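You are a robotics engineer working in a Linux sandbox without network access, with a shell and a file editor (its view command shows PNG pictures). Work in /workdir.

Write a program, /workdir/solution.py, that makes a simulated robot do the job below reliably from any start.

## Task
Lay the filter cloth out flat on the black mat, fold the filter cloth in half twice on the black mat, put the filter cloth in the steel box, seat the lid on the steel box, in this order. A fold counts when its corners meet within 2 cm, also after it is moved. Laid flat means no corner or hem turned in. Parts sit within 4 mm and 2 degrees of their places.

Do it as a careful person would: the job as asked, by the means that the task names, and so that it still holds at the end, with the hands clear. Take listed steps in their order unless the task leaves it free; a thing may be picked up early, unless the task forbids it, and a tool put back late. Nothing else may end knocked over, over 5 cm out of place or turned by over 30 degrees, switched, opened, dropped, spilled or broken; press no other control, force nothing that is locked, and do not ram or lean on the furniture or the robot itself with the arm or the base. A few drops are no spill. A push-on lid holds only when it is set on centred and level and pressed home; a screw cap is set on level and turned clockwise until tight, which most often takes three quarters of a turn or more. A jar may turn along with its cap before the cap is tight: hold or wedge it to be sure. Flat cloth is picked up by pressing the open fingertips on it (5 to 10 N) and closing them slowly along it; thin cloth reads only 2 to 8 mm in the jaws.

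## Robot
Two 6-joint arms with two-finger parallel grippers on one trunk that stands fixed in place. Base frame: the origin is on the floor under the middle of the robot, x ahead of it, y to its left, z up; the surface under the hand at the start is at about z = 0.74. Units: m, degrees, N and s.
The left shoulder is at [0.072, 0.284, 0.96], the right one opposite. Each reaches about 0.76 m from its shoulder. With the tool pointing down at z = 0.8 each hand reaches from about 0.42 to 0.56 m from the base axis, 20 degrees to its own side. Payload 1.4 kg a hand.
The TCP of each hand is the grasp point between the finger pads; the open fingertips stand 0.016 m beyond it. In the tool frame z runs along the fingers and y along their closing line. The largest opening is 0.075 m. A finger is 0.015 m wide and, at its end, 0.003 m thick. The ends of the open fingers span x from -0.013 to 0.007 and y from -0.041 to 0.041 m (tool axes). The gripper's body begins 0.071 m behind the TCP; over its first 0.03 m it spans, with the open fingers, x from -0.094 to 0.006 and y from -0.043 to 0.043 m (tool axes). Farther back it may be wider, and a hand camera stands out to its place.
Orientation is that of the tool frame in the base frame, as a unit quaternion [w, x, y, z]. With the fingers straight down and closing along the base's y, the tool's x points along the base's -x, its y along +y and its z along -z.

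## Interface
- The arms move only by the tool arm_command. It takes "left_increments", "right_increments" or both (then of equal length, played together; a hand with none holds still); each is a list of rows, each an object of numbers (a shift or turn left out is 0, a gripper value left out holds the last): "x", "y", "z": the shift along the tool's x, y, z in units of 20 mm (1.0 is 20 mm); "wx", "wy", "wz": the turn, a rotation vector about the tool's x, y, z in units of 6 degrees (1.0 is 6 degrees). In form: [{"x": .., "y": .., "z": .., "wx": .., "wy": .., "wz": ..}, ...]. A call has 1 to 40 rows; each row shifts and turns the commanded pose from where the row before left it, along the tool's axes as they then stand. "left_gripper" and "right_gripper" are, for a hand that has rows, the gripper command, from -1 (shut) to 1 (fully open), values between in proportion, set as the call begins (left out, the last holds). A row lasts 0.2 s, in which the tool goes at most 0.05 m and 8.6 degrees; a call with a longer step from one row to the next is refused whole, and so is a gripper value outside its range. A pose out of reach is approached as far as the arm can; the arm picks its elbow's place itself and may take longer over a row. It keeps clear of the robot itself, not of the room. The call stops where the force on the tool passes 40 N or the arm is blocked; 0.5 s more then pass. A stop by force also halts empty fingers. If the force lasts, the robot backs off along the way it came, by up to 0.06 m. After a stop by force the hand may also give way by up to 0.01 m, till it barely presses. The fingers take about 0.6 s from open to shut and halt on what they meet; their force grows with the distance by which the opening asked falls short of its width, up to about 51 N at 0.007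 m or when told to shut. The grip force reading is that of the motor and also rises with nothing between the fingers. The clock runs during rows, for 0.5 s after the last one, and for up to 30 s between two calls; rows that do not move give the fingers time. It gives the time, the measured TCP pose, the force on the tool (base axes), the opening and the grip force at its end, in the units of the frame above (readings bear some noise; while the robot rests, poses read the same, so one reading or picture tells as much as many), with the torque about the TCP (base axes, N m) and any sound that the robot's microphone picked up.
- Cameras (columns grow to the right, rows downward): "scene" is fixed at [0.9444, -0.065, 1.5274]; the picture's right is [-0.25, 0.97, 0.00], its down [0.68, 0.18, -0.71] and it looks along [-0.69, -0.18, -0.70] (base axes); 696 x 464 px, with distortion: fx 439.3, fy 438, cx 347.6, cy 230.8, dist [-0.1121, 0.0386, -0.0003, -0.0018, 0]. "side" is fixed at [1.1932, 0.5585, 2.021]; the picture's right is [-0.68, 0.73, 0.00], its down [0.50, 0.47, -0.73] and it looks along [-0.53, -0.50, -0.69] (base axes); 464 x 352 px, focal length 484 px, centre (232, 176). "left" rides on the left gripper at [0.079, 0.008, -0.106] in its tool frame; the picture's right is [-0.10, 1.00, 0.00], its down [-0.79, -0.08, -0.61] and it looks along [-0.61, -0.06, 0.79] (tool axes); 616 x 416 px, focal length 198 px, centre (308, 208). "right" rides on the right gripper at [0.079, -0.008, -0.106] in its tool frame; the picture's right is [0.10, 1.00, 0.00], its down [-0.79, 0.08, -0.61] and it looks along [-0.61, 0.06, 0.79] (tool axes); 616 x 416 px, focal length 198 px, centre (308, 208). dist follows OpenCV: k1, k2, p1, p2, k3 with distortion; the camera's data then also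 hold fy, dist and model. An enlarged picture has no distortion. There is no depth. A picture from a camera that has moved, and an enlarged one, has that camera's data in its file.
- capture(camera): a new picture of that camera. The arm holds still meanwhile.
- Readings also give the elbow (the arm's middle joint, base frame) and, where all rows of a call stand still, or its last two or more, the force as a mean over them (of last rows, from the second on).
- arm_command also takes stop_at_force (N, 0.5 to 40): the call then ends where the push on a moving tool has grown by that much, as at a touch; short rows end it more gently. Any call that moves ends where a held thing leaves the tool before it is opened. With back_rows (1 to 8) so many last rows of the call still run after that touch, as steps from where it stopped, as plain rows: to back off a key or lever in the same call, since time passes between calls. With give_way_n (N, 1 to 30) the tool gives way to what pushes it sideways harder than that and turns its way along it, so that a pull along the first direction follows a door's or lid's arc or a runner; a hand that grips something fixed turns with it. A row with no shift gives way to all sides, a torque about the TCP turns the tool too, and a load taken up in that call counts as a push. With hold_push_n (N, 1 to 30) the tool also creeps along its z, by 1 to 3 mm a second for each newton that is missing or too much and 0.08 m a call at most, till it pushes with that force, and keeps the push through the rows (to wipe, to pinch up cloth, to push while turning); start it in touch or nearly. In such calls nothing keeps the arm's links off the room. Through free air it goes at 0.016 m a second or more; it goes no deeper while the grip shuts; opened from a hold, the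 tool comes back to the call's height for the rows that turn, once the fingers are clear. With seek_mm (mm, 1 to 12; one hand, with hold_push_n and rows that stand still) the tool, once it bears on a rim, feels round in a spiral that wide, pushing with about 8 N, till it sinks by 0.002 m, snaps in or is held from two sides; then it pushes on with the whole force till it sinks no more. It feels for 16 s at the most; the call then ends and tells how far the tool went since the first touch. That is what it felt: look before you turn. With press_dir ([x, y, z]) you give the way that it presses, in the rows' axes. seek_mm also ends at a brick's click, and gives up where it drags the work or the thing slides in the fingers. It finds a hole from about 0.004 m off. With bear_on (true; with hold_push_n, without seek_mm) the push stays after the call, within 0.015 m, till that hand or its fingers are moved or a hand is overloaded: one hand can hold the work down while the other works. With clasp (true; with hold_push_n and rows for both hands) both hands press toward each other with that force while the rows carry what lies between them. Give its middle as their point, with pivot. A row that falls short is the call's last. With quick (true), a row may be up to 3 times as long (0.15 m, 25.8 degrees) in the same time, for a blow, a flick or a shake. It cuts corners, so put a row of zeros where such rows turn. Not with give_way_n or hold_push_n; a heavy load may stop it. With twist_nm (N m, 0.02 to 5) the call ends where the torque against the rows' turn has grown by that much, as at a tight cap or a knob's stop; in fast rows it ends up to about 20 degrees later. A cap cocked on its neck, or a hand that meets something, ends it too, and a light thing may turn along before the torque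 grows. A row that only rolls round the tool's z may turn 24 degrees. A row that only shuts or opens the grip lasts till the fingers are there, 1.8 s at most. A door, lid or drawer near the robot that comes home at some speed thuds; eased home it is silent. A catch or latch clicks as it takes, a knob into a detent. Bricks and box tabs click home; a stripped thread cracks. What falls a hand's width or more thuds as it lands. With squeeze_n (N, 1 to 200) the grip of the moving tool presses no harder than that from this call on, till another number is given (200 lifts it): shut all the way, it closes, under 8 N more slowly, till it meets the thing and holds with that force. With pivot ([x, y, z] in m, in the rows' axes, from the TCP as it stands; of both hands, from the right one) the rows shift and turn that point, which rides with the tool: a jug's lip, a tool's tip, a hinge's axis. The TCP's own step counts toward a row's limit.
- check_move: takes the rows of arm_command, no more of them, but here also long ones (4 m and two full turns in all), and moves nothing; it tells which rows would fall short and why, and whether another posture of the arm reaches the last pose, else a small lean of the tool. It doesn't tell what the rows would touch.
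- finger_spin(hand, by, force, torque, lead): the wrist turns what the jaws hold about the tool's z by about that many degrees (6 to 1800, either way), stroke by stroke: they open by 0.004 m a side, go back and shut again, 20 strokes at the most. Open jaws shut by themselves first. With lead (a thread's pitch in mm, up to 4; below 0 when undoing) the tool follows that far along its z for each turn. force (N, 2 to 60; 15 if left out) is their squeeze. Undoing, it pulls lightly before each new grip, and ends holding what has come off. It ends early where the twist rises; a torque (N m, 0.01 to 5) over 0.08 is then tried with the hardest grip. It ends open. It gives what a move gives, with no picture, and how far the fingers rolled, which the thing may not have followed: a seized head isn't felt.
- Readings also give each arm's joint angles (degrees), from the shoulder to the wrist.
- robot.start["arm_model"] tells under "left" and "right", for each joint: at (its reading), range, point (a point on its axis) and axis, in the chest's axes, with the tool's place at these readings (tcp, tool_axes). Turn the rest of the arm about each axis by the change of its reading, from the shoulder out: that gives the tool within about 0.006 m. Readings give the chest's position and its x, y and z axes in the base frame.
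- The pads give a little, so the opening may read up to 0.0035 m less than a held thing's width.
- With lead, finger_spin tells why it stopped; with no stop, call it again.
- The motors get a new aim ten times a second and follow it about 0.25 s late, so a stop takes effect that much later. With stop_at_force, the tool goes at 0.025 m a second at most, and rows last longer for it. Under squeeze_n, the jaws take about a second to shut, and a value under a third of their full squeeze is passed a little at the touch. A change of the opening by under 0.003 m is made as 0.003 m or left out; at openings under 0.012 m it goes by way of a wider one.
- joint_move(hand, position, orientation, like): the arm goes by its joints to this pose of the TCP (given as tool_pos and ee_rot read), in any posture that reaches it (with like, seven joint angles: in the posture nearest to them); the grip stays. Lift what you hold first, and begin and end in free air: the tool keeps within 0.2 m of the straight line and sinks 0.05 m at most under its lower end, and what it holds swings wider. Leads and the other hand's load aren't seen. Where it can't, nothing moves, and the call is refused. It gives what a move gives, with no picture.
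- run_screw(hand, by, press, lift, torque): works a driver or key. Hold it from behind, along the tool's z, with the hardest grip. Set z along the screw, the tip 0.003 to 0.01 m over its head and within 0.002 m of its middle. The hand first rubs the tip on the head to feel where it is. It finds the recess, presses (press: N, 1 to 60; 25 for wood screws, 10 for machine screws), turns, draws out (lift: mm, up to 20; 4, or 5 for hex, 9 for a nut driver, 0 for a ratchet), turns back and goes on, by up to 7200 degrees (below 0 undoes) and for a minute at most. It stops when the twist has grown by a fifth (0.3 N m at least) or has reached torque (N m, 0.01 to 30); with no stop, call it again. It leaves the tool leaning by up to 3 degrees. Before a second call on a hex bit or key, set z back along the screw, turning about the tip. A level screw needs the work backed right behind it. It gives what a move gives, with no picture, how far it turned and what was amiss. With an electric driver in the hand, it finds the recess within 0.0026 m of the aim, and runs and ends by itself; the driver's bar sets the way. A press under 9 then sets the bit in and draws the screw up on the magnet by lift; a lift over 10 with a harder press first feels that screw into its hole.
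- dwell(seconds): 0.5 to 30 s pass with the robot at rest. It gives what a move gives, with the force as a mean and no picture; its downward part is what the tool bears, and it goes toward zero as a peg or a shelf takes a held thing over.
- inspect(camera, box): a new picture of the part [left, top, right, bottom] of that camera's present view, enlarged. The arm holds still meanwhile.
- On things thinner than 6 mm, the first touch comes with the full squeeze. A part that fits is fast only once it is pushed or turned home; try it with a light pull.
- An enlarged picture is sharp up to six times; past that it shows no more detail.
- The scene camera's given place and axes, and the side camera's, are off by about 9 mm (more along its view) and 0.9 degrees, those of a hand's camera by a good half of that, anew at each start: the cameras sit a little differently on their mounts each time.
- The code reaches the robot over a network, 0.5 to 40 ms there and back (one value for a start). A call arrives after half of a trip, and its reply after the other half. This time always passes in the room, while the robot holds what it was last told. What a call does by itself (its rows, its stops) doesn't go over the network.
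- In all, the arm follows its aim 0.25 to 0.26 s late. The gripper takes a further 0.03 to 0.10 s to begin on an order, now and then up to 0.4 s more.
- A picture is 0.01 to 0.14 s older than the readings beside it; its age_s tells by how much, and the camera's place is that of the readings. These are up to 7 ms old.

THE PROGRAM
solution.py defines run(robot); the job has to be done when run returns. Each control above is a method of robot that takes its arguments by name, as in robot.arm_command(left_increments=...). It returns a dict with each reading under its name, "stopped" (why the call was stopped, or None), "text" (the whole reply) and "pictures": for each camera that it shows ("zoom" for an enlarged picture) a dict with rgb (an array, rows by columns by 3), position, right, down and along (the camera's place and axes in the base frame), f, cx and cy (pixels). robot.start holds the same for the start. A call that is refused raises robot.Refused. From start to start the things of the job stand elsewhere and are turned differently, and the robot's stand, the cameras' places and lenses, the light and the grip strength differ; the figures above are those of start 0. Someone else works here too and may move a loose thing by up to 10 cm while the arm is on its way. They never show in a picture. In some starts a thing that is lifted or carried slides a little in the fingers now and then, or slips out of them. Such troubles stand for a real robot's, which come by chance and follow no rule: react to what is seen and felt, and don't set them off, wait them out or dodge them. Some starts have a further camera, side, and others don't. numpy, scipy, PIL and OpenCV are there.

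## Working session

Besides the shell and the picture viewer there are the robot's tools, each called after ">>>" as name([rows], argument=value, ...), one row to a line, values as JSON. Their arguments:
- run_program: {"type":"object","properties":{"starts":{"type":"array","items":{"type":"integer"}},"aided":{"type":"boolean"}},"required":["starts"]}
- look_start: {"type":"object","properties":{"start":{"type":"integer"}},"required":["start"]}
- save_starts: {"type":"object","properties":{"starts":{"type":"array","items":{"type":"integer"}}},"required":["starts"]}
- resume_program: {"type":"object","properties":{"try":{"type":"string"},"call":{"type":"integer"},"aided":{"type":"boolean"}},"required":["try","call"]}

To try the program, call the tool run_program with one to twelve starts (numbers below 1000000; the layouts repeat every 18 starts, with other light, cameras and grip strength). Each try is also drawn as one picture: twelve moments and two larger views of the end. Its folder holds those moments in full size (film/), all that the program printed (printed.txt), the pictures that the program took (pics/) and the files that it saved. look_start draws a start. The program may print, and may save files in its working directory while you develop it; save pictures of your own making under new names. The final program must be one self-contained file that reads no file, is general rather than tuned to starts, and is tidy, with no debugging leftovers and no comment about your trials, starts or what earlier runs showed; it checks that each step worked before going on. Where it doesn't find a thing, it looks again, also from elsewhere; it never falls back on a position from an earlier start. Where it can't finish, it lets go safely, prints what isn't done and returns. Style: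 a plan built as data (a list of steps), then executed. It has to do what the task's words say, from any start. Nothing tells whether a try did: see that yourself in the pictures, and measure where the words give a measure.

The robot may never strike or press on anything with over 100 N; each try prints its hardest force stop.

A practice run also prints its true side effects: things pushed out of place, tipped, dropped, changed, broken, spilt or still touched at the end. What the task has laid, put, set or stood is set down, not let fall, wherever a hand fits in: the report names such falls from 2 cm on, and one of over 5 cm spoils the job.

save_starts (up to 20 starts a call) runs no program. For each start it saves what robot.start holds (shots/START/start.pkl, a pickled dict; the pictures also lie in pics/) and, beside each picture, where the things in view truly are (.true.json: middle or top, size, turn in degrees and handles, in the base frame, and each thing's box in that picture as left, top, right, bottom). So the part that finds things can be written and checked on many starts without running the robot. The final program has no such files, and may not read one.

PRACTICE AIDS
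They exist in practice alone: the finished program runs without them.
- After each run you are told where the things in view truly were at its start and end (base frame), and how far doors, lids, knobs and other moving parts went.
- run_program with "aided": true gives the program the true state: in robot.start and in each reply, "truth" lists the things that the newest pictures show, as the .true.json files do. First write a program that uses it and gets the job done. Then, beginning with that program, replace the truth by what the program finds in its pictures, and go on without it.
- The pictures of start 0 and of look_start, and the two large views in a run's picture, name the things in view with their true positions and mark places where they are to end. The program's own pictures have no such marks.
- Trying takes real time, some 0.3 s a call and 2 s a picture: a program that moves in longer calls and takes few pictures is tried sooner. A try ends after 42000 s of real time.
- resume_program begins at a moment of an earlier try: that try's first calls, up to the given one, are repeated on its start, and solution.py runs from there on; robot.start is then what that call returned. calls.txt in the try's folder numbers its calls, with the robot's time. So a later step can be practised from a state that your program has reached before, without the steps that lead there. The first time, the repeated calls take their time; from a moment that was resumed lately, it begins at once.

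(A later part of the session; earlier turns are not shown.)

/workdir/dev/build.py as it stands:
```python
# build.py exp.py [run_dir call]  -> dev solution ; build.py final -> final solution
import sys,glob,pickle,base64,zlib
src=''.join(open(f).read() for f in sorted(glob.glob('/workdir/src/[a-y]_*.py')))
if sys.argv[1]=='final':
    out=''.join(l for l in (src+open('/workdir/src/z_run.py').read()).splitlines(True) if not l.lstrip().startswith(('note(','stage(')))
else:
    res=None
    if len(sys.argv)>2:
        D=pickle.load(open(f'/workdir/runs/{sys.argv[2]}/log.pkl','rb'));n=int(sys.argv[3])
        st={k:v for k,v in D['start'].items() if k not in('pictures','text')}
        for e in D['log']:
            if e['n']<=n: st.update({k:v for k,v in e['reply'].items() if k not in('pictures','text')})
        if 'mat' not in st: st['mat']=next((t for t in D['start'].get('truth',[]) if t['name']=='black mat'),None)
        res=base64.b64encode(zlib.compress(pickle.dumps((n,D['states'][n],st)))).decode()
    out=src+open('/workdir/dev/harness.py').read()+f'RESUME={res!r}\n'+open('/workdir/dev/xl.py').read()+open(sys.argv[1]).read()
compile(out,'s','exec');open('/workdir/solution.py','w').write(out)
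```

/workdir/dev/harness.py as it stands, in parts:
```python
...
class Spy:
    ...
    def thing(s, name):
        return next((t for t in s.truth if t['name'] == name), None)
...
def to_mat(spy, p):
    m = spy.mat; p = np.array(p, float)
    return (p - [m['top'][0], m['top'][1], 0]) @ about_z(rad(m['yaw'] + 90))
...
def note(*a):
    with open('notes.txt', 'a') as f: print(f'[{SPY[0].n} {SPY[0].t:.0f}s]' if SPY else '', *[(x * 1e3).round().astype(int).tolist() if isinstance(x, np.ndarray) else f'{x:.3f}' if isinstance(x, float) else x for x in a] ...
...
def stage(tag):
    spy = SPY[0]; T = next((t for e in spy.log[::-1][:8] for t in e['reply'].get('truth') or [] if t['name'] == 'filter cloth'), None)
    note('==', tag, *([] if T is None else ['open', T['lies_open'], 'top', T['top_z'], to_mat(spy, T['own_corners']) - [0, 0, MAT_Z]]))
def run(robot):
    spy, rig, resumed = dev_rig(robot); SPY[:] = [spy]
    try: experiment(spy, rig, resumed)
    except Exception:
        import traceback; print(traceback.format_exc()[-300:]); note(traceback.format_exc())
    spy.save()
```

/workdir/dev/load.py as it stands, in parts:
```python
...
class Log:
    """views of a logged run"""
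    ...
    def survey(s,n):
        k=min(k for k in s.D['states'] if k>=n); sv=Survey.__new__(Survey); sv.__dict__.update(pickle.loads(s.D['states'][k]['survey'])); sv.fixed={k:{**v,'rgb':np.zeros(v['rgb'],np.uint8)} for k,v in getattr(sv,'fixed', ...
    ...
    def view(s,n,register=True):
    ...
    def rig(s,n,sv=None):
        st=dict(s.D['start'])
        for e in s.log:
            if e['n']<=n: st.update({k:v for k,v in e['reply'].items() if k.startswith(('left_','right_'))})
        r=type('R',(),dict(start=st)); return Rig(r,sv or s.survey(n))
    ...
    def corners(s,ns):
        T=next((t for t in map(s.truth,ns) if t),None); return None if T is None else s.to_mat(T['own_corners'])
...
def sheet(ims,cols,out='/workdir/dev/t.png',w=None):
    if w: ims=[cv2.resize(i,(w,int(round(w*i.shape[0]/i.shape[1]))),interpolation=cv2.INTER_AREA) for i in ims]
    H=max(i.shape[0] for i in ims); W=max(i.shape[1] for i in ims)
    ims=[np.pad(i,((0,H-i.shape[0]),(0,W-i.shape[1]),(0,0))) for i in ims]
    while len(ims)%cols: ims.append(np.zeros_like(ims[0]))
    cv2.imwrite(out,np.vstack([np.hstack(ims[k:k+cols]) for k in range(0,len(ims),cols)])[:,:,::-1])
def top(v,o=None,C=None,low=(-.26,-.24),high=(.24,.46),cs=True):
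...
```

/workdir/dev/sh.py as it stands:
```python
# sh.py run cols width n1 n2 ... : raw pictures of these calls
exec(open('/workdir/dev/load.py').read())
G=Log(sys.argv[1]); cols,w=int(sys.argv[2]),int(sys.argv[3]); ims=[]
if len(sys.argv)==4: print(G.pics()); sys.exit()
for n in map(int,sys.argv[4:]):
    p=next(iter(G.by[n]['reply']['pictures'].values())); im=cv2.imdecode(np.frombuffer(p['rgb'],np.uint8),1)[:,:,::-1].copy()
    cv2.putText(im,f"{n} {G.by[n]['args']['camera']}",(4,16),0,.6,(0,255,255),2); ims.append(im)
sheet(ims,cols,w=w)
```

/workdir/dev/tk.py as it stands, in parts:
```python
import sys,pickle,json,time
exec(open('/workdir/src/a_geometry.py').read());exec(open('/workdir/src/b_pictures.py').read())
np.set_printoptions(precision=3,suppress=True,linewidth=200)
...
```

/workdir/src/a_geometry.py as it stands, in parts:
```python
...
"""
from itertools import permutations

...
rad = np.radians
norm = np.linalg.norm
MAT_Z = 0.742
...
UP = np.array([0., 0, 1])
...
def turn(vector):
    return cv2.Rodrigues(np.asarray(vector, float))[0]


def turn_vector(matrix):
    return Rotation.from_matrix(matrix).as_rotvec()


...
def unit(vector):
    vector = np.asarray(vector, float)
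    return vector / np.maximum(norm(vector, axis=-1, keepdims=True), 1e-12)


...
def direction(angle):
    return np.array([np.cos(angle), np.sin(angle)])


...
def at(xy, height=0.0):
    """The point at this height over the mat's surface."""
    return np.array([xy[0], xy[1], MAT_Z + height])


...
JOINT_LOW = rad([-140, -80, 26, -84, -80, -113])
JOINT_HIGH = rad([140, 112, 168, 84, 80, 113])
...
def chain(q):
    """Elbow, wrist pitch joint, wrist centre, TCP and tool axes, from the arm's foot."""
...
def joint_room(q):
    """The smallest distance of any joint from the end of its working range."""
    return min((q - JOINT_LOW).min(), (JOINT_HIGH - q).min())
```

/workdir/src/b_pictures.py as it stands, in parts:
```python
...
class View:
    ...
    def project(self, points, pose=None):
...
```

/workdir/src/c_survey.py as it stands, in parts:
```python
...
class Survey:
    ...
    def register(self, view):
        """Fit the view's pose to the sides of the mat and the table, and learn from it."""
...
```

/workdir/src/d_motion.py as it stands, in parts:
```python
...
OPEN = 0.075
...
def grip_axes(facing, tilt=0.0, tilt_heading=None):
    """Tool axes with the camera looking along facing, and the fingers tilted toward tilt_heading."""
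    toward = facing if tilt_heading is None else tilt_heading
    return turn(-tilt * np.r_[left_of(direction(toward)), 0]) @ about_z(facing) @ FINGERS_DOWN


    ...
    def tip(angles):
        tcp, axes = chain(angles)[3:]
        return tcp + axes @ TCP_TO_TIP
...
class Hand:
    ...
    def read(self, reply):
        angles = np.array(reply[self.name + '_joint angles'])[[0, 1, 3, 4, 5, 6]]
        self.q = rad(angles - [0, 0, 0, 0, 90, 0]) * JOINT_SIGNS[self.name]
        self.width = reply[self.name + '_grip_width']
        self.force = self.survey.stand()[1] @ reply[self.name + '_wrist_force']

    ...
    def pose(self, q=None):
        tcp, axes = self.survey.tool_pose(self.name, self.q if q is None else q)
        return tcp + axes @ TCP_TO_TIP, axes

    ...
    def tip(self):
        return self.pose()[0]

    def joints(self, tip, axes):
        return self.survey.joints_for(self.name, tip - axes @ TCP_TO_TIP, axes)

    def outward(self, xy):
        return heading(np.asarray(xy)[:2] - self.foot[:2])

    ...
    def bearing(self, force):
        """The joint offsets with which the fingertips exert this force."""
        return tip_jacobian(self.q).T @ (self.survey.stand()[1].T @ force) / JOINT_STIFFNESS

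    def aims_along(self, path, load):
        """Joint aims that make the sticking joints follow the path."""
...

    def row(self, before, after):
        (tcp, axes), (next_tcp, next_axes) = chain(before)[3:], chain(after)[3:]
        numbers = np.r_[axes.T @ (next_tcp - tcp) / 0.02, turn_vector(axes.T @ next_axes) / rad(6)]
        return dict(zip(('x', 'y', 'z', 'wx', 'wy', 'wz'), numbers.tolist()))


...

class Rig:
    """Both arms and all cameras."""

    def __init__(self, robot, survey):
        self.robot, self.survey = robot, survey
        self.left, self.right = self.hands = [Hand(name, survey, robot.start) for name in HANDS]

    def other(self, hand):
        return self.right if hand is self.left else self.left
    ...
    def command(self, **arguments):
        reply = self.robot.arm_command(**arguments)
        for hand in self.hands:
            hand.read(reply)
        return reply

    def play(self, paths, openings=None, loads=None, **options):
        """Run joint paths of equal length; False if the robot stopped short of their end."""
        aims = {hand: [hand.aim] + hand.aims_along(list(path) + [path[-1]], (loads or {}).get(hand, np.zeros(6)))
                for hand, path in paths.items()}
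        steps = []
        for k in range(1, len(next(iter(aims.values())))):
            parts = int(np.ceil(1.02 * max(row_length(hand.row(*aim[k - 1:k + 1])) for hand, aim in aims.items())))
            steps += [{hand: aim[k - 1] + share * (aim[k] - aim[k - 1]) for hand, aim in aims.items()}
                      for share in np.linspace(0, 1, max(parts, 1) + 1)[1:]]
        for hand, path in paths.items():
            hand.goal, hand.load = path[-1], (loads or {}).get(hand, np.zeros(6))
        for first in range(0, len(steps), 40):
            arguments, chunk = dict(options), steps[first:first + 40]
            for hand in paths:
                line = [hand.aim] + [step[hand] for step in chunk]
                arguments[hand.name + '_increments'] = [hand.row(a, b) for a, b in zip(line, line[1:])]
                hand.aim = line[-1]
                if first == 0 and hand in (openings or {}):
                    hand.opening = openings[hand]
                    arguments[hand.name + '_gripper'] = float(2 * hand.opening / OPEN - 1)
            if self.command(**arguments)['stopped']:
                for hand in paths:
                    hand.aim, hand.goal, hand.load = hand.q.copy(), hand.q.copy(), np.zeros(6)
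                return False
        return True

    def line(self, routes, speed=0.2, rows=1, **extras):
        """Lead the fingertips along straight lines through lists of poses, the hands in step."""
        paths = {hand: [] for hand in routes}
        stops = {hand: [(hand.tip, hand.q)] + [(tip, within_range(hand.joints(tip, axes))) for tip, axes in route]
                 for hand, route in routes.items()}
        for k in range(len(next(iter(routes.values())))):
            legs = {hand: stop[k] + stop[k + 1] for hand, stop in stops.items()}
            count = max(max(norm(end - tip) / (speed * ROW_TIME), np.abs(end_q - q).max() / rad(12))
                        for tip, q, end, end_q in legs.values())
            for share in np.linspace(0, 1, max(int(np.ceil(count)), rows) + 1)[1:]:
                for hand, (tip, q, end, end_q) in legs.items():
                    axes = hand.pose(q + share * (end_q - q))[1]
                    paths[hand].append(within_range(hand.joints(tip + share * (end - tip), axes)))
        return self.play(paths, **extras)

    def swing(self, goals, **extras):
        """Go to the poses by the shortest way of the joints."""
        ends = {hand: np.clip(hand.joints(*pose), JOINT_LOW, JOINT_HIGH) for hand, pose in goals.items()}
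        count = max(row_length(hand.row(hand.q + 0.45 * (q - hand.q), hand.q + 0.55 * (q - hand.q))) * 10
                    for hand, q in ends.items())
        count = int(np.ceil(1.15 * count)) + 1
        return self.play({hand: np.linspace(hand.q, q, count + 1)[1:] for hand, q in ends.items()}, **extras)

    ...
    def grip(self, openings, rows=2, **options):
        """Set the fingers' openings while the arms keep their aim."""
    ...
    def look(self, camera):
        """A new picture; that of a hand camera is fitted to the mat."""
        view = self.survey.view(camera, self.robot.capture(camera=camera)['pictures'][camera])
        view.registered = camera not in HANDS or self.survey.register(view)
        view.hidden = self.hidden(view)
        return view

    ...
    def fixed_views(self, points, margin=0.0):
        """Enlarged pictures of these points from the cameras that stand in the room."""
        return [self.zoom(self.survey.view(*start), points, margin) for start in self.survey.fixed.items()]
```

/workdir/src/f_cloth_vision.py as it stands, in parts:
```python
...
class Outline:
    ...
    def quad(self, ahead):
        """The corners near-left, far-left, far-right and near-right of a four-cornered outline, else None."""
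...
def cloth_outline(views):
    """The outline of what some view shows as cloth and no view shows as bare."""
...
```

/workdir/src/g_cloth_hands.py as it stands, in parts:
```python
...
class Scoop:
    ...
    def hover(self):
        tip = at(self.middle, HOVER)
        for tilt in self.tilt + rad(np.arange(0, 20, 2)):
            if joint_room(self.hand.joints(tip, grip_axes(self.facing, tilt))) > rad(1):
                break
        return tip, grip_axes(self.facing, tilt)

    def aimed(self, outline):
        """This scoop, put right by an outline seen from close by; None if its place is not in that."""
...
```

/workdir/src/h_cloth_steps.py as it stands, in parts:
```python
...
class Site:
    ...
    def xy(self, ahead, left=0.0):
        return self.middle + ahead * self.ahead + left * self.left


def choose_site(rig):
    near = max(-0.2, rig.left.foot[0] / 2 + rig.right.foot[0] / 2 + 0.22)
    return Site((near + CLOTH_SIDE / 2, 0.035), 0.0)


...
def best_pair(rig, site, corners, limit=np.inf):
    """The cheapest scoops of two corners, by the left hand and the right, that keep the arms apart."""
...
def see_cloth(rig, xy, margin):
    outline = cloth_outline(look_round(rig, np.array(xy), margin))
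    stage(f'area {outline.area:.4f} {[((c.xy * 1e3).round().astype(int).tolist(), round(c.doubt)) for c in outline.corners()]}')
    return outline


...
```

```bash
cd /workdir; python3 - <<'E'
import re
p='src/d_motion.py'; s=open(p).read()
s=s.replace('''    def outward(self, xy):''','''    def reach(self, tip, axes, guess, hinge=None):
        """Joint angles that bring the fingertips there, turned as little as need be, and that best about the hinge."""
        def misfit(q):
            place, actual = self.pose(q)
            error = turn_vector(actual @ axes.T)
            error = error if hinge is None else error - 0.7 * (error @ hinge) * hinge
            return np.r_[(place - tip) / 0.0005, error / rad(10)]

        low, high = JOINT_LOW + rad(2), JOINT_HIGH - rad(2)
        q = self.joints(tip, axes)
        if joint_room(q) > rad(2) and abs(q[5] - guess[5]) < np.pi:
            return q
        return least_squares(misfit, np.clip(guess, low + 0.01, high - 0.01), bounds=(low, high), max_nfev=60).x

    def outward(self, xy):''')
old=s[s.index("    def play(self"):s.index("    def line(self")]
new='''    def play(self, paths, openings=None, loads=None, **options):
        """Run joint paths of equal length; False if the robot stopped short of their end."""
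        hands = list(paths)
        loads = {hand: (loads or {}).get(hand, np.zeros(6)) for hand in hands}
        aims = [hand.aims_along(list(paths[hand]) + [paths[hand][-1]], loads[hand]) for hand in hands]
        steps = [np.array([hand.aim for hand in hands])]
        for step in np.stack(aims, 1):
            steps += short_steps(steps[-1], step)
        for hand in hands:
            hand.goal, hand.load = paths[hand][-1], loads[hand]
        for first in range(0, len(steps) - 1, 40):
            arguments, chunk = dict(options), np.array(steps[first:first + 41])
            for hand, line in zip(hands, chunk.transpose(1, 0, 2)):
                arguments[hand.name + '_increments'] = [row_between(a, b) for a, b in zip(line, line[1:])]
                hand.aim = line[-1]
                if first == 0 and hand in (openings or {}):
                    hand.opening = openings[hand]
                    arguments[hand.name + '_gripper'] = float(2 * hand.opening / OPEN - 1)
            reply = self.command(**arguments)
            short = re.search(r'out of reach.*?row (\\d+)', reply['text']) if len(hands) == 2 else None
            if reply['stopped'] or short:
                for k, hand in enumerate(hands):
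                    hand.aim = hand.q.copy() if reply['stopped'] else chunk[int(short[1]), k]
                    hand.goal, hand.load = hand.q.copy(), np.zeros(6)
                return False
        return True

'''
s=s.replace(old,new)
old=s[s.index("    def row(self, before"):s.index("class Rig:")]
new='''
def row_between(before, after):
    """The row that leads from one set of joint angles to another."""
    (tcp, axes), (next_tcp, next_axes) = chain(before)[3:], chain(after)[3:]
    numbers = np.r_[axes.T @ (next_tcp - tcp) / 0.02, turn_vector(axes.T @ next_axes) / rad(6)]
    return dict(zip(('x', 'y', 'z', 'wx', 'wy', 'wz'), numbers.tolist()))


def row_length(before, after):
    """That row's share of the longest step allowed."""
    numbers = list(row_between(before, after).values())
    return max(norm(numbers[:3]) * 0.02 / 0.049, norm(numbers[3:]) * 6 / 8.4)


def short_steps(before, after):
    """The way between two sets of joint angles for each hand, cut into steps that a row can make."""
    parts = int(np.ceil(max(row_length(a, b) for a, b in zip(before, after))))
    if parts <= 1:
        return [after]
    stops = np.linspace(before, after, parts + 1)
    return [step for a, b in zip(stops, stops[1:]) for step in short_steps(a, b)]


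'''
s=s.replace("\n"+old,"\n"+new)
s=s.replace("row_length(hand.row(hand.q + 0.45 * (q - hand.q), hand.q + 0.55 * (q - hand.q))) * 10","row_length(hand.q + 0.45 * (q - hand.q), hand.q + 0.55 * (q - hand.q)) * 10")
open(p,'w').write(s)
p='src/a_geometry.py'; s=open(p).read()
s=s.replace("from itertools import","import re\nfrom itertools import")
open(p,'w').write(s)
p='dev/harness.py'; s=open(p).read()
s=s.replace("print(traceback.format_exc()[-300:])","print(traceback.format_exc()[-100:])")
open(p,'w').write(s)
E
cat > dev/xl.py <<'E'
def snap(rig,h,box=(238,140,378,234)): return rig.robot.inspect(camera=h.name,box=list(box))
def truth_corners(rig):
    spy=rig.robot
    for cam in('scene','side','right','left'):
        spy.inspect(camera=cam,box=[0,0,60,40]) if False else spy.capture(camera=cam)
        if spy.thing('filter cloth'): break
    return to_mat(spy,spy.thing('filter cloth')['own_corners'])
def by_site(C,site):
    ways=[a*site.ahead+b*site.left for a,b in((-1,1),(1,1),(1,-1),(-1,-1))]
    return [max(C,key=lambda c:c[:2]@w) for w in ways]
def flipped(A0,h,inward,al,be):
    f=unit(inward-(inward@h)*h)
    return turn(np.cross(UP,np.r_[f,0])*al)@turn(np.cross(UP,np.r_[inward,0])*(be-np.pi/2))@A0
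E
cat > dev/x6.py <<'E'
def experiment(spy,rig,resumed):
    site=choose_site(rig); L,R=rig.hands
    C=truth_corners(rig); stage('begin'); spy.dwell(seconds=10); C=truth_corners(rig); stage('dwelt')
    NL,FL,FR,NR=by_site(C,site)
    ways={L:direction(rad(135)),R:direction(rad(-135))}; xy={L:NL[:2]-.035*ways[L],R:NR[:2]-.035*ways[R]}
    A={L:grip_axes(rad(45)),R:grip_axes(rad(-45))}
    rig.fixed_views([NL],.04); rig.fixed_views([NR],.04)
    rig.line({h:[(at(xy[h],.08),A[h]),(at(xy[h],.02),A[h])] for h in xy},openings={L:0,R:0})
    rig.line({h:[(at(xy[h],-.003),A[h])] for h in xy},speed=.04)
    rig.play({h:[h.goal] for h in xy},loads={h:h.bearing(-3*UP) for h in xy})
    z={h:h.tip[2]-MAT_Z for h in xy}; note('contact',L.tip,R.tip,L.force.round(),R.force.round())
    for h in xy: snap(rig,h)
    up={L:0.0,R:.003}
    rig.line({h:[(at(xy[h],z[h]+up[h]),A[h])] for h in xy},rows=2); note('raised',L.tip,R.tip)
    rig.line({h:[(at(xy[h]+.03*ways[h],z[h]+up[h]),A[h])] for h in xy},speed=.04); note('mid',L.tip,R.tip)
    for h in xy: snap(rig,h)
    rig.line({h:[(at(xy[h]+.055*ways[h],z[h]+up[h]),A[h])] for h in xy},speed=.04); note('end',L.tip,R.tip)
    rig.line({h:[(at(xy[h]+.055*ways[h],.08),A[h])] for h in xy},openings={L:.04,R:.04})
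    o=see_cloth(rig,(0,.04),.24); rig.fixed_views([NL],.04); rig.fixed_views([NR],.04)
    nl,fl,fr,nr=o.quad(site.ahead)
    scoops=best_pair(rig,site,(fl,fr))[1]
    rig.line({s.hand:[s.hover()] for s in scoops},speed=.25,openings={L:.04,R:.04})
    scoops=[s.aimed(cloth_outline([rig.look(s.hand.name)])) for s in scoops]
    rig.line({s.hand:[s.pose(.015)] for s in scoops},rows=3); rig.line({s.hand:[s.pose(-.003)] for s in scoops},speed=.04)
    rig.play({h:[h.goal] for h in xy},loads={h:h.bearing(-7*UP) for h in xy})
    for w in(.04,.028,.016,0):
        if w<.04: rig.grip({L:w,R:w},rows=3 if w else 5,squeeze_n=30)
        for h in xy: snap(rig,h)
        stage(f'w {w} {L.width} {R.width} {(L.tip*1e3).round()} {(R.tip*1e3).round()}')
    rig.line({s.hand:[s.pose(.02)] for s in scoops},speed=.1)
    for h in xy: snap(rig,h)
    stage(f'lifted {(L.tip*1e3).round()} {(R.tip*1e3).round()}')
E
python3 dev/build.py dev/x6.py 008_start17 88
```

```text
(no output)
```

>>> resume_program(try="008_start17", call=88, aided=true)

```text
start 17: the program ran to its end; ended at 148 s after 49 calls; force stops 0; side effects: filter cloth is still touched; picture: runs/009_start17/film.png
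truly, at the start (base frame, m): filter cloth middle [0.399, 0.304, 0.757], its own corners [[0.391, 0.382, 0.743], [0.477, 0.292, 0.741], [0.479, 0.201, 0.743], [0.255, 0.291, 0.741]], 29% lying open; black mat top [0.48, 0.03, 0.742], turned -90.0 degrees; cloth box top [0.38, -0.287, 0.744], turned -90.0 degrees; steel lid middle [0.642, -0.254, 0.758], turned -76.0 degrees; steel box middle [0.38, -0.287, 0.765], turned -90.0 degrees
truly, at the end (base frame, m): filter cloth middle [0.464, 0.071, 0.756], its own corners [[0.599, 0.207, 0.823], [0.601, -0.077, 0.795], [0.305, -0.082, 0.754], [0.312, 0.24, 0.75]], 95% lying open; black mat top [0.48, 0.03, 0.742], turned -90.0 degrees; cloth box top [0.38, -0.287, 0.744], turned -90.0 degrees; steel lid middle [0.642, -0.254, 0.758], turned -76.0 degrees; steel box middle [0.38, -0.287, 0.765], turned -90.0 degrees
```

```bash
cd /workdir; cut -c1-220 runs/009_start17/notes.txt; python3 dev/sh.py 009_start17 1 1 | tr -d "'" | sed 's/inspect/i/g; s/capture/c/g'
```

```text
[89 0s] == begin open 1.000 top 0.756 [[115, 195, 1], [116, -126, 3], [-196, -123, 13], [-201, 185, 9]]
[91 116s] == dwelt open 1.000 top 0.756 [[115, 195, 1], [116, -126, 3], [-196, -123, 13], [-201, 185, 9]]
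[98 123s] contact [-186, 162, 740] [-177, -103, 742] [-6000, 1000, 10000] [-7000, -4000, 9000]
[101 124s] raised [-184, 162, 741] [-170, -97, 745]
[102 126s] mid [-190, 175, 741] [-193, -120, 743]
[105 127s] end [-201, 192, 742] [-215, -140, 742]
[113 132s] == area 0.1059 [([-198, -124], 4), ([108, -126], 2), ([112, 197], 0), ([-211, 199], 6)] open 1.000 top 0.754 [[114, 196, 1], [113, -124, 3], [-205, -120, 12], [-210, 200, 9]]
[125 141s] == w 0.04 0.0399 0.0399 [ 99. 186. 737.] [  99. -116.  743.] open 1.000 top 0.754 [[114, 196, 1], [113, -124, 3], [-205, -120, 12], [-210, 200, 9]]
[126 143s] !! stopped in row 2 (left hand): the held thing left the tool; the commanded pose is now the measured one
[128 143s] == w 0.028 0.0273 0.0273 [ 96. 183. 740.] [  99. -113.  746.] open 1.000 top 0.754 [[110, 191, 2], [112, -123, 5], [-205, -121, 12], [-210, 199, 9]]
[131 145s] == w 0.016 0.0145 0.0143 [ 95. 182. 740.] [  97. -111.  746.] open 1.000 top 0.756 [[105, 185, 2], [105, -115, 5], [-203, -122, 11], [-209, 199, 9]]
[134 147s] == w 0 0.0019 0.0019 [ 94. 181. 740.] [  97. -109.  747.] open 0.990 top 0.757 [[100, 178, 12], [100, -109, 7], [-199, -124, 12], [-206, 195, 9]]
[137 148s] == lifted [118. 181. 809.] [ 118. -108.  794.] open 0.950 top 0.823 [[119, 177, 81], [121, -107, 53], [-175, -112, 12], [-168, 210, 8]]
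[(89, c, scene), (91, c, scene), (92, i, scene), (93, i, side), (94, i, scene), (95, i, side), (99, i, left), (100, i, right), (103, i, left), (104, i, right), (108, i, scene), (109, i, side), (110, c, left), (111, i, left), (112, c, right), (113, i, right), (114, i, scene), (115, i, side), (116, i, scene), (117, i, side), (119, c, left), (120, c, right), (124, i, left), (125, i, right), (127, i, left), (128, i, right), (130, i, left), (131, i, right), (133, i, left), (134, i, right), (136, i, left), (137, i, right)]
```

```bash
cd /workdir; python3 dev/sh.py 009_start17 6 320 92 93 94 95 99 100 114 115 116 117 103 104 124 127 130 133 136 111 125 128 131 134 137 113
```

```text
(no output)
```

View /workdir/dev/t.png

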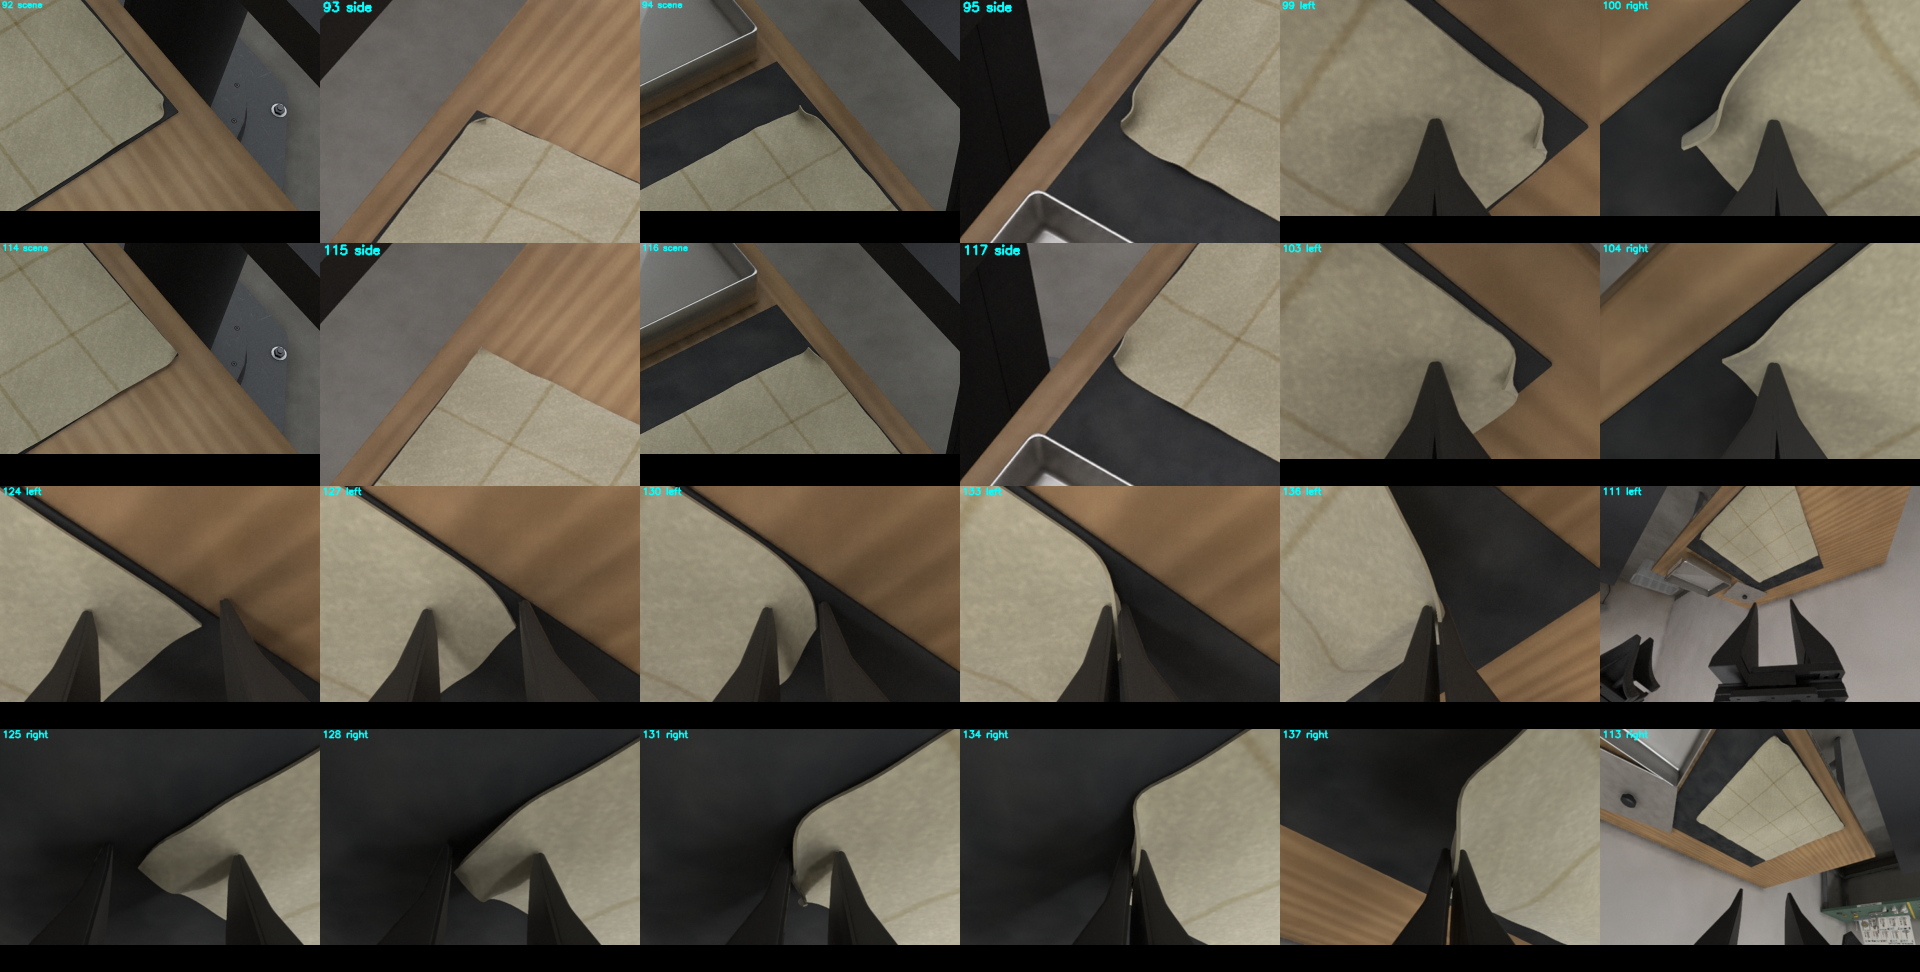

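```bash
cd /workdir
python3 - <<'E'
import json,glob
for s in (0,3,5):
    for f in glob.glob(f'/workdir/shots/{s}/pics/*scene.true.json'):
        for t in json.load(open(f))['things']:
            if 'lid' in t['name'] or 'box' in t['name']: print(s,t)
E
python3 - <<'E'
exec(open('/workdir/dev/load.py').read())
ims=[]
for run,n in (('008_start3',59),('008_start3',58),('008_start12',74),('008_start12',9),('008_start3',9),('008_start17',6)):
    G=Log(run); v=G.view(n); T=next(t for t in G.D['start']['truth'] if t['name']=='steel lid'); c=G.to_mat(T['centre']); u,w=v.project(c); 
    r=int(abs(v.project(c+[.16,0,0])-v.project(c)).max()); M=np.float32([[300/r,0,300-u*300/r],[0,300/r,220-w*300/r]])
    ims.append(cv2.warpAffine(v.rgb,M,(600,440),flags=cv2.INTER_CUBIC))
sheet(ims,3)
E
```

```text
0 {'name': 'cloth box', 'top': [0.03, -0.507, 0.744], 'size': [0.2, 0.2], 'yaw': -135.0}
0 {'name': 'steel lid', 'centre': [0.263, -0.644, 0.758], 'size': [0.21, 0.21, 0.034], 'yaw': 58.0, 'tilt': 1, 'foot_top_z': [0.74, 0.776], 'box': [148, 189, 259, 270]}
0 {'name': 'steel box', 'centre': [0.03, -0.507, 0.765], 'size': [0.206, 0.206, 0.05], 'yaw': -135.0, 'tilt': 0, 'foot_top_z': [0.74, 0.79], 'box': [237, 141, 308, 214]}
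3 {'name': 'cloth box', 'top': [0.43, -0.387, 0.744], 'size': [0.2, 0.2], 'yaw': -90.0}
3 {'name': 'steel lid', 'centre': [0.705, -0.352, 0.758], 'size': [0.21, 0.21, 0.034], 'yaw': -28.0, 'tilt': 1, 'foot_top_z': [0.74, 0.777], 'box': [165, 182, 272, 234]}
3 {'name': 'steel box', 'centre': [0.43, -0.387, 0.765], 'size': [0.206, 0.206, 0.05], 'yaw': -90.0, 'tilt': 0, 'foot_top_z': [0.74, 0.79], 'box': [281, 160, 363, 216]}
5 {'name': 'cloth box', 'top': [0.38, -0.337, 0.744], 'size': [0.2, 0.2], 'yaw': -90.0}
5 {'name': 'steel lid', 'centre': [0.647, -0.348, 0.757], 'size': [0.21, 0.21, 0.034], 'yaw': 171.0, 'tilt': 0, 'foot_top_z': [0.74, 0.774], 'box': [344, 322, 469, 449]}
5 {'name': 'steel box', 'centre': [0.38, -0.337, 0.765], 'size': [0.206, 0.206, 0.05], 'yaw': -90.0, 'tilt': 0, 'foot_top_z': [0.74, 0.79], 'box': [248, 272, 364, 384]}
```

View /workdir/dev/t.png

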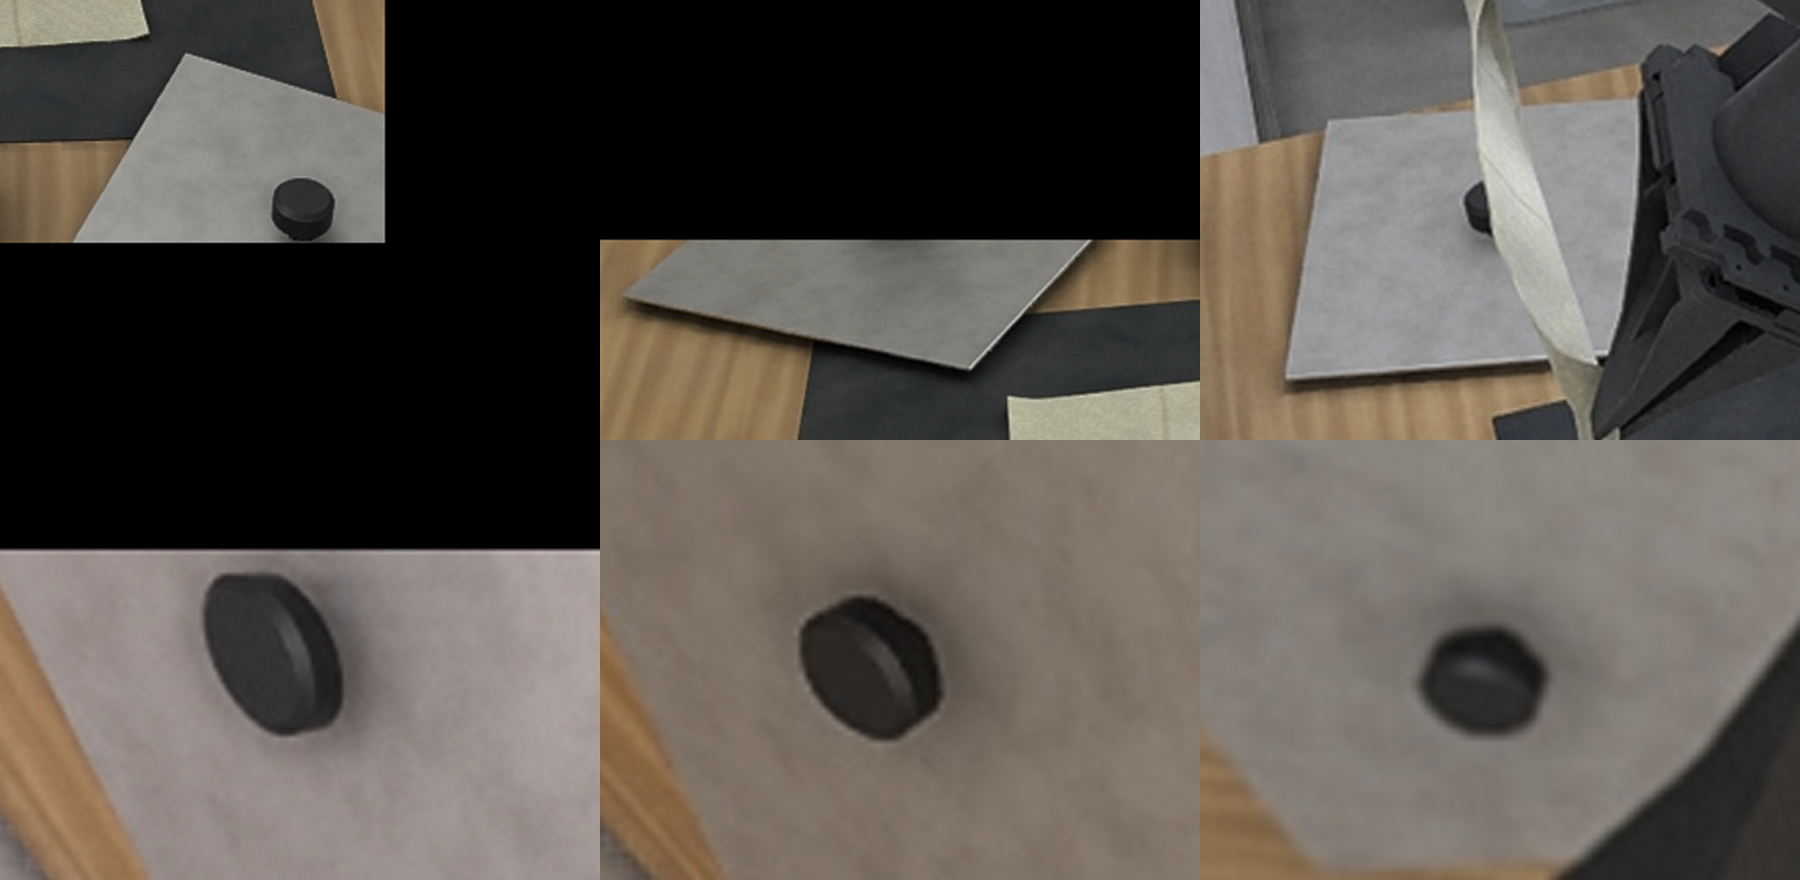

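```bash
cd /workdir; python3 - <<'E'
import json,glob,numpy as np
for s in range(18):
    T={}
    for f in glob.glob(f'/workdir/shots/{s}/pics/*.true.json'):
        for t in json.load(open(f))['things']: T[t['name']]=t
    m=T['black mat']; a=np.radians(m['yaw']+90); R=np.array([[np.cos(a),-np.sin(a)],[np.sin(a),np.cos(a)]])
    l=T['steel lid']; c=(np.array(l['centre'][:2])-m['top'][:2])@R; y=np.radians(l['yaw'])-a
    cs=[c+.1485*np.array([np.cos(y+np.pi/4+k*np.pi/2),np.sin(y+np.pi/4+k*np.pi/2)]) for k in range(4)]
    cs=sorted(cs,key=lambda p:-p[1])[:2]
    print(s,m['top'][:2],'lid',(c*1e3).round(),round((np.degrees(y)+45)%90-45),'corners',*[(p*1e3).round() for p in cs],'r',round(np.hypot(l['centre'][0]-.06,l['centre'][1]+.3),3),'side' if glob.glob(f'/workdir/shots/{s}/pics/*side.png') else '')
E
```

```text
0 [0.325, -0.354] lid [ 161. -249.] 13 corners [ 240. -123.] [  35. -170.] r 0.399 side
1 [0.43, -0.07] lid [ 229. -318.] 4 corners [ 326. -206.] [ 117. -221.] r 0.605 side
2 [0.53, -0.07] lid [ 153. -333.] -16 corners [  81. -203.] [ 283. -261.] r 0.631 side
3 [0.53, -0.07] lid [ 175. -282.] -28 corners [ 132. -140.] [ 317. -239.] r 0.647 side
4 [0.53, -0.07] lid [ 176. -273.] 3 corners [ 275. -163.] [  66. -174.] r 0.647 side
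5 [0.48, -0.02] lid [ 167. -328.] -9 corners [  80. -208.] [ 287. -241.] r 0.589 side
6 [0.43, 0.03] lid [ 188. -261.] -14 corners [ 112. -134.] [ 315. -185.] r 0.562 side
7 [0.43, 0.03] lid [ 193. -320.] -13 corners [ 114. -194.] [ 319. -241.] r 0.563 side
8 [0.48, 0.03] lid [ 198. -281.] -42 corners [ 190. -133.] [ 346. -273.] r 0.62 side
9 [0.53, 0.03] lid [ 200. -241.] 22 corners [ 258. -104.] [  63. -183.] r 0.676 side
10 [0.43, 0.03] lid [ 209. -284.] 14 corners [ 285. -157.] [  82. -208.] r 0.581 side
11 [0.43, -0.02] lid [ 151. -234.] 12 corners [ 232. -109.] [  26. -153.] r 0.523 side
12 [0.48, -0.02] lid [ 187. -335.] -13 corners [ 108. -209.] [ 313. -256.] r 0.609 side
13 [0.48, -0.02] lid [ 163. -282.] -8 corners [  74. -163.] [ 282. -193.] r 0.583 side
14 [0.43, -0.07] lid [ 178. -325.] -4 corners [  81. -213.] [ 290. -228.] r 0.556 side
15 [0.48, -0.07] lid [ 164. -320.] -5 corners [  69. -206.] [ 278. -225.] r 0.591 side
16 [0.53, -0.07] lid [ 156. -293.] -13 corners [  77. -167.] [ 282. -214.] r 0.629 side
17 [0.48, 0.03] lid [ 162. -284.] 14 corners [ 238. -157.] [  35. -208.] r 0.584 side
```

```bash
cd /workdir; python3 - <<'E'
exec(open('/workdir/dev/load.py').read())
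ims=[]
for run,ns in (('008_start4',(65,66)),('008_start8',(39,40)),('008_start11',(39,40))):
    G=Log(run)
    for n in ns:
        v=G.view(n); o=cloth_outline([v]); h=G.rig(n).hands[v.camera=='right']
        v.rgb=v.rgb.copy(); v.rgb[v.hidden]=v.rgb[v.hidden]//2+np.uint8([60,0,0])
        ims.append(top(v,o,[h.tip],low=(-.28,-.26),high=(.2,.34)))
sheet(ims,3,w=520)
E
```

```text
(no output)
```

View /workdir/dev/t.png

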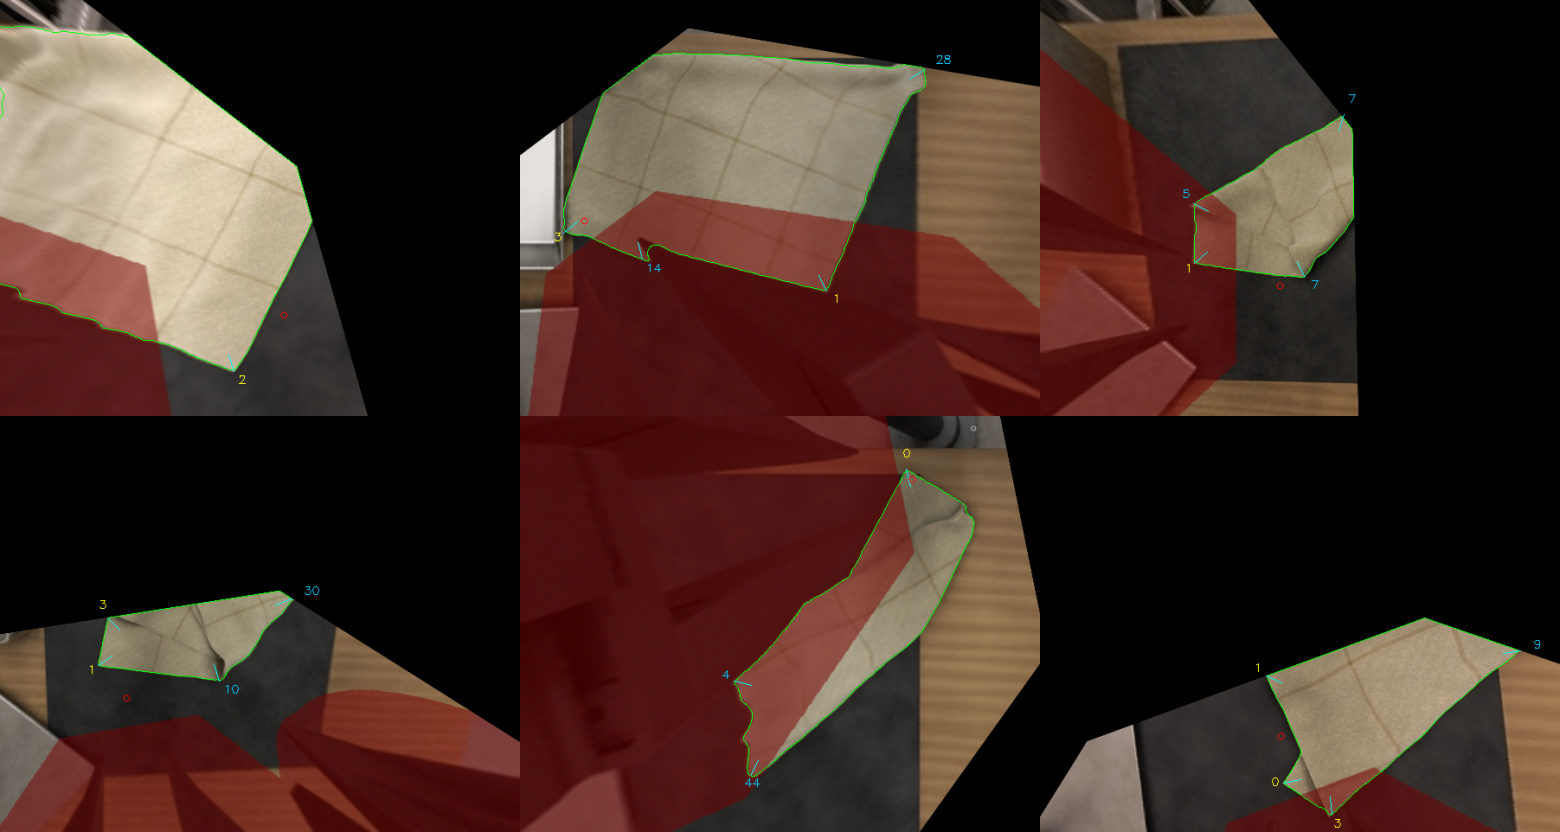

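```bash
cd /workdir; python3 - <<'E'
exec(open('/workdir/dev/load.py').read())
for run,ns in (('008_start4',(65,66)),('008_start8',(39,40)),('008_start11',(39,40))):
    G=Log(run)
    for n in ns:
        v=G.view(n,False); h=G.rig(n).hands[v.camera=='right']; p=v.place.copy(); r=G.survey(n-1).register(v)
        print(run,n,np.degrees(v.q).round(),np.degrees(h.q).round(),r,((v.place-p)*1e3).round(), G.by[n]['reply']['pictures'][v.camera].get('age_s'))
E
```

```text
008_start4 65 [-24.  69.  30.  46. -25. -36.] [-24.  70.  29.  47. -25. -36.] False [0. 0. 0.] 0.029
008_start4 66 [ 7. 54. 56. 71.  2. 23.] [ 7. 54. 55. 71.  2. 24.] True [ 1.  1. -0.] 0.027
008_start8 39 [-25.  71.  25.  76. -20. -55.] [-25.  71.  25.  76. -20. -55.] False [0. 0. 0.] 0.048
008_start8 40 [ 24.  71.  25.  77.  -4. -17.] [ 24.  69.  27.  76.  -4. -17.] False [0. 0. 0.] 0.038
008_start11 39 [-42.   4. 132.  46.  -3. -31.] [-42.   4. 132.  46.  -3. -31.] True [-1.  0.  0.] 0.035
008_start11 40 [ 35.  63.  34.  62.  -6. -19.] [ 35.  64.  34.  62.  -6. -19.] False [0. 0. 0.] 0.022
```

```bash
cd /workdir; python3 - <<'E'
exec(open('/workdir/dev/load.py').read())
ims=[]
for run,n in (('008_start4',65),('008_start8',39),('008_start8',40)):
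    G=Log(run); v=G.view(n,False); im=np.ascontiguousarray(v.rgb)
    t=np.linspace(-1,1,30)
    P=np.vstack([np.c_[t*.215,0*t+s*.2] for s in(1,-1)]+[np.c_[0*t+s*.215,t*.2] for s in(1,-1)])
    for p in v.project(np.c_[P,np.full(len(P),MAT_Z)]): 
        if abs(p).max()<2e3: cv2.circle(im,tuple(int(k) for k in p),1,(0,255,0),-1)
    for p in v.project(G.corners([n,n+1,n-2,n-4])): cv2.circle(im,tuple(int(k) for k in np.clip(p,-2e3,2e3)),4,(255,0,0),1)
    ims.append(im); print(G.by[n-1]['name'],G.by[n-1]['reply']['time_s'],G.by[n]['reply'].get('time_s'),v.focal,v.centre,v.place,G.rig(n).hands[v.camera=='right'].tip)
sheet(ims,3)
E
```

```text
arm_command 80.7 None [197.7 197.7] [308. 208.] [0.033 0.203 0.887] [0.083 0.067 0.838]
arm_command 46.2 None [197.7 197.7] [308. 208.] [0.043 0.14  0.911] [0.049 0.016 0.826]Traceback (most recent call last):
  File "<stdin>", line 10, in <module>
KeyError: 'time_s'
```

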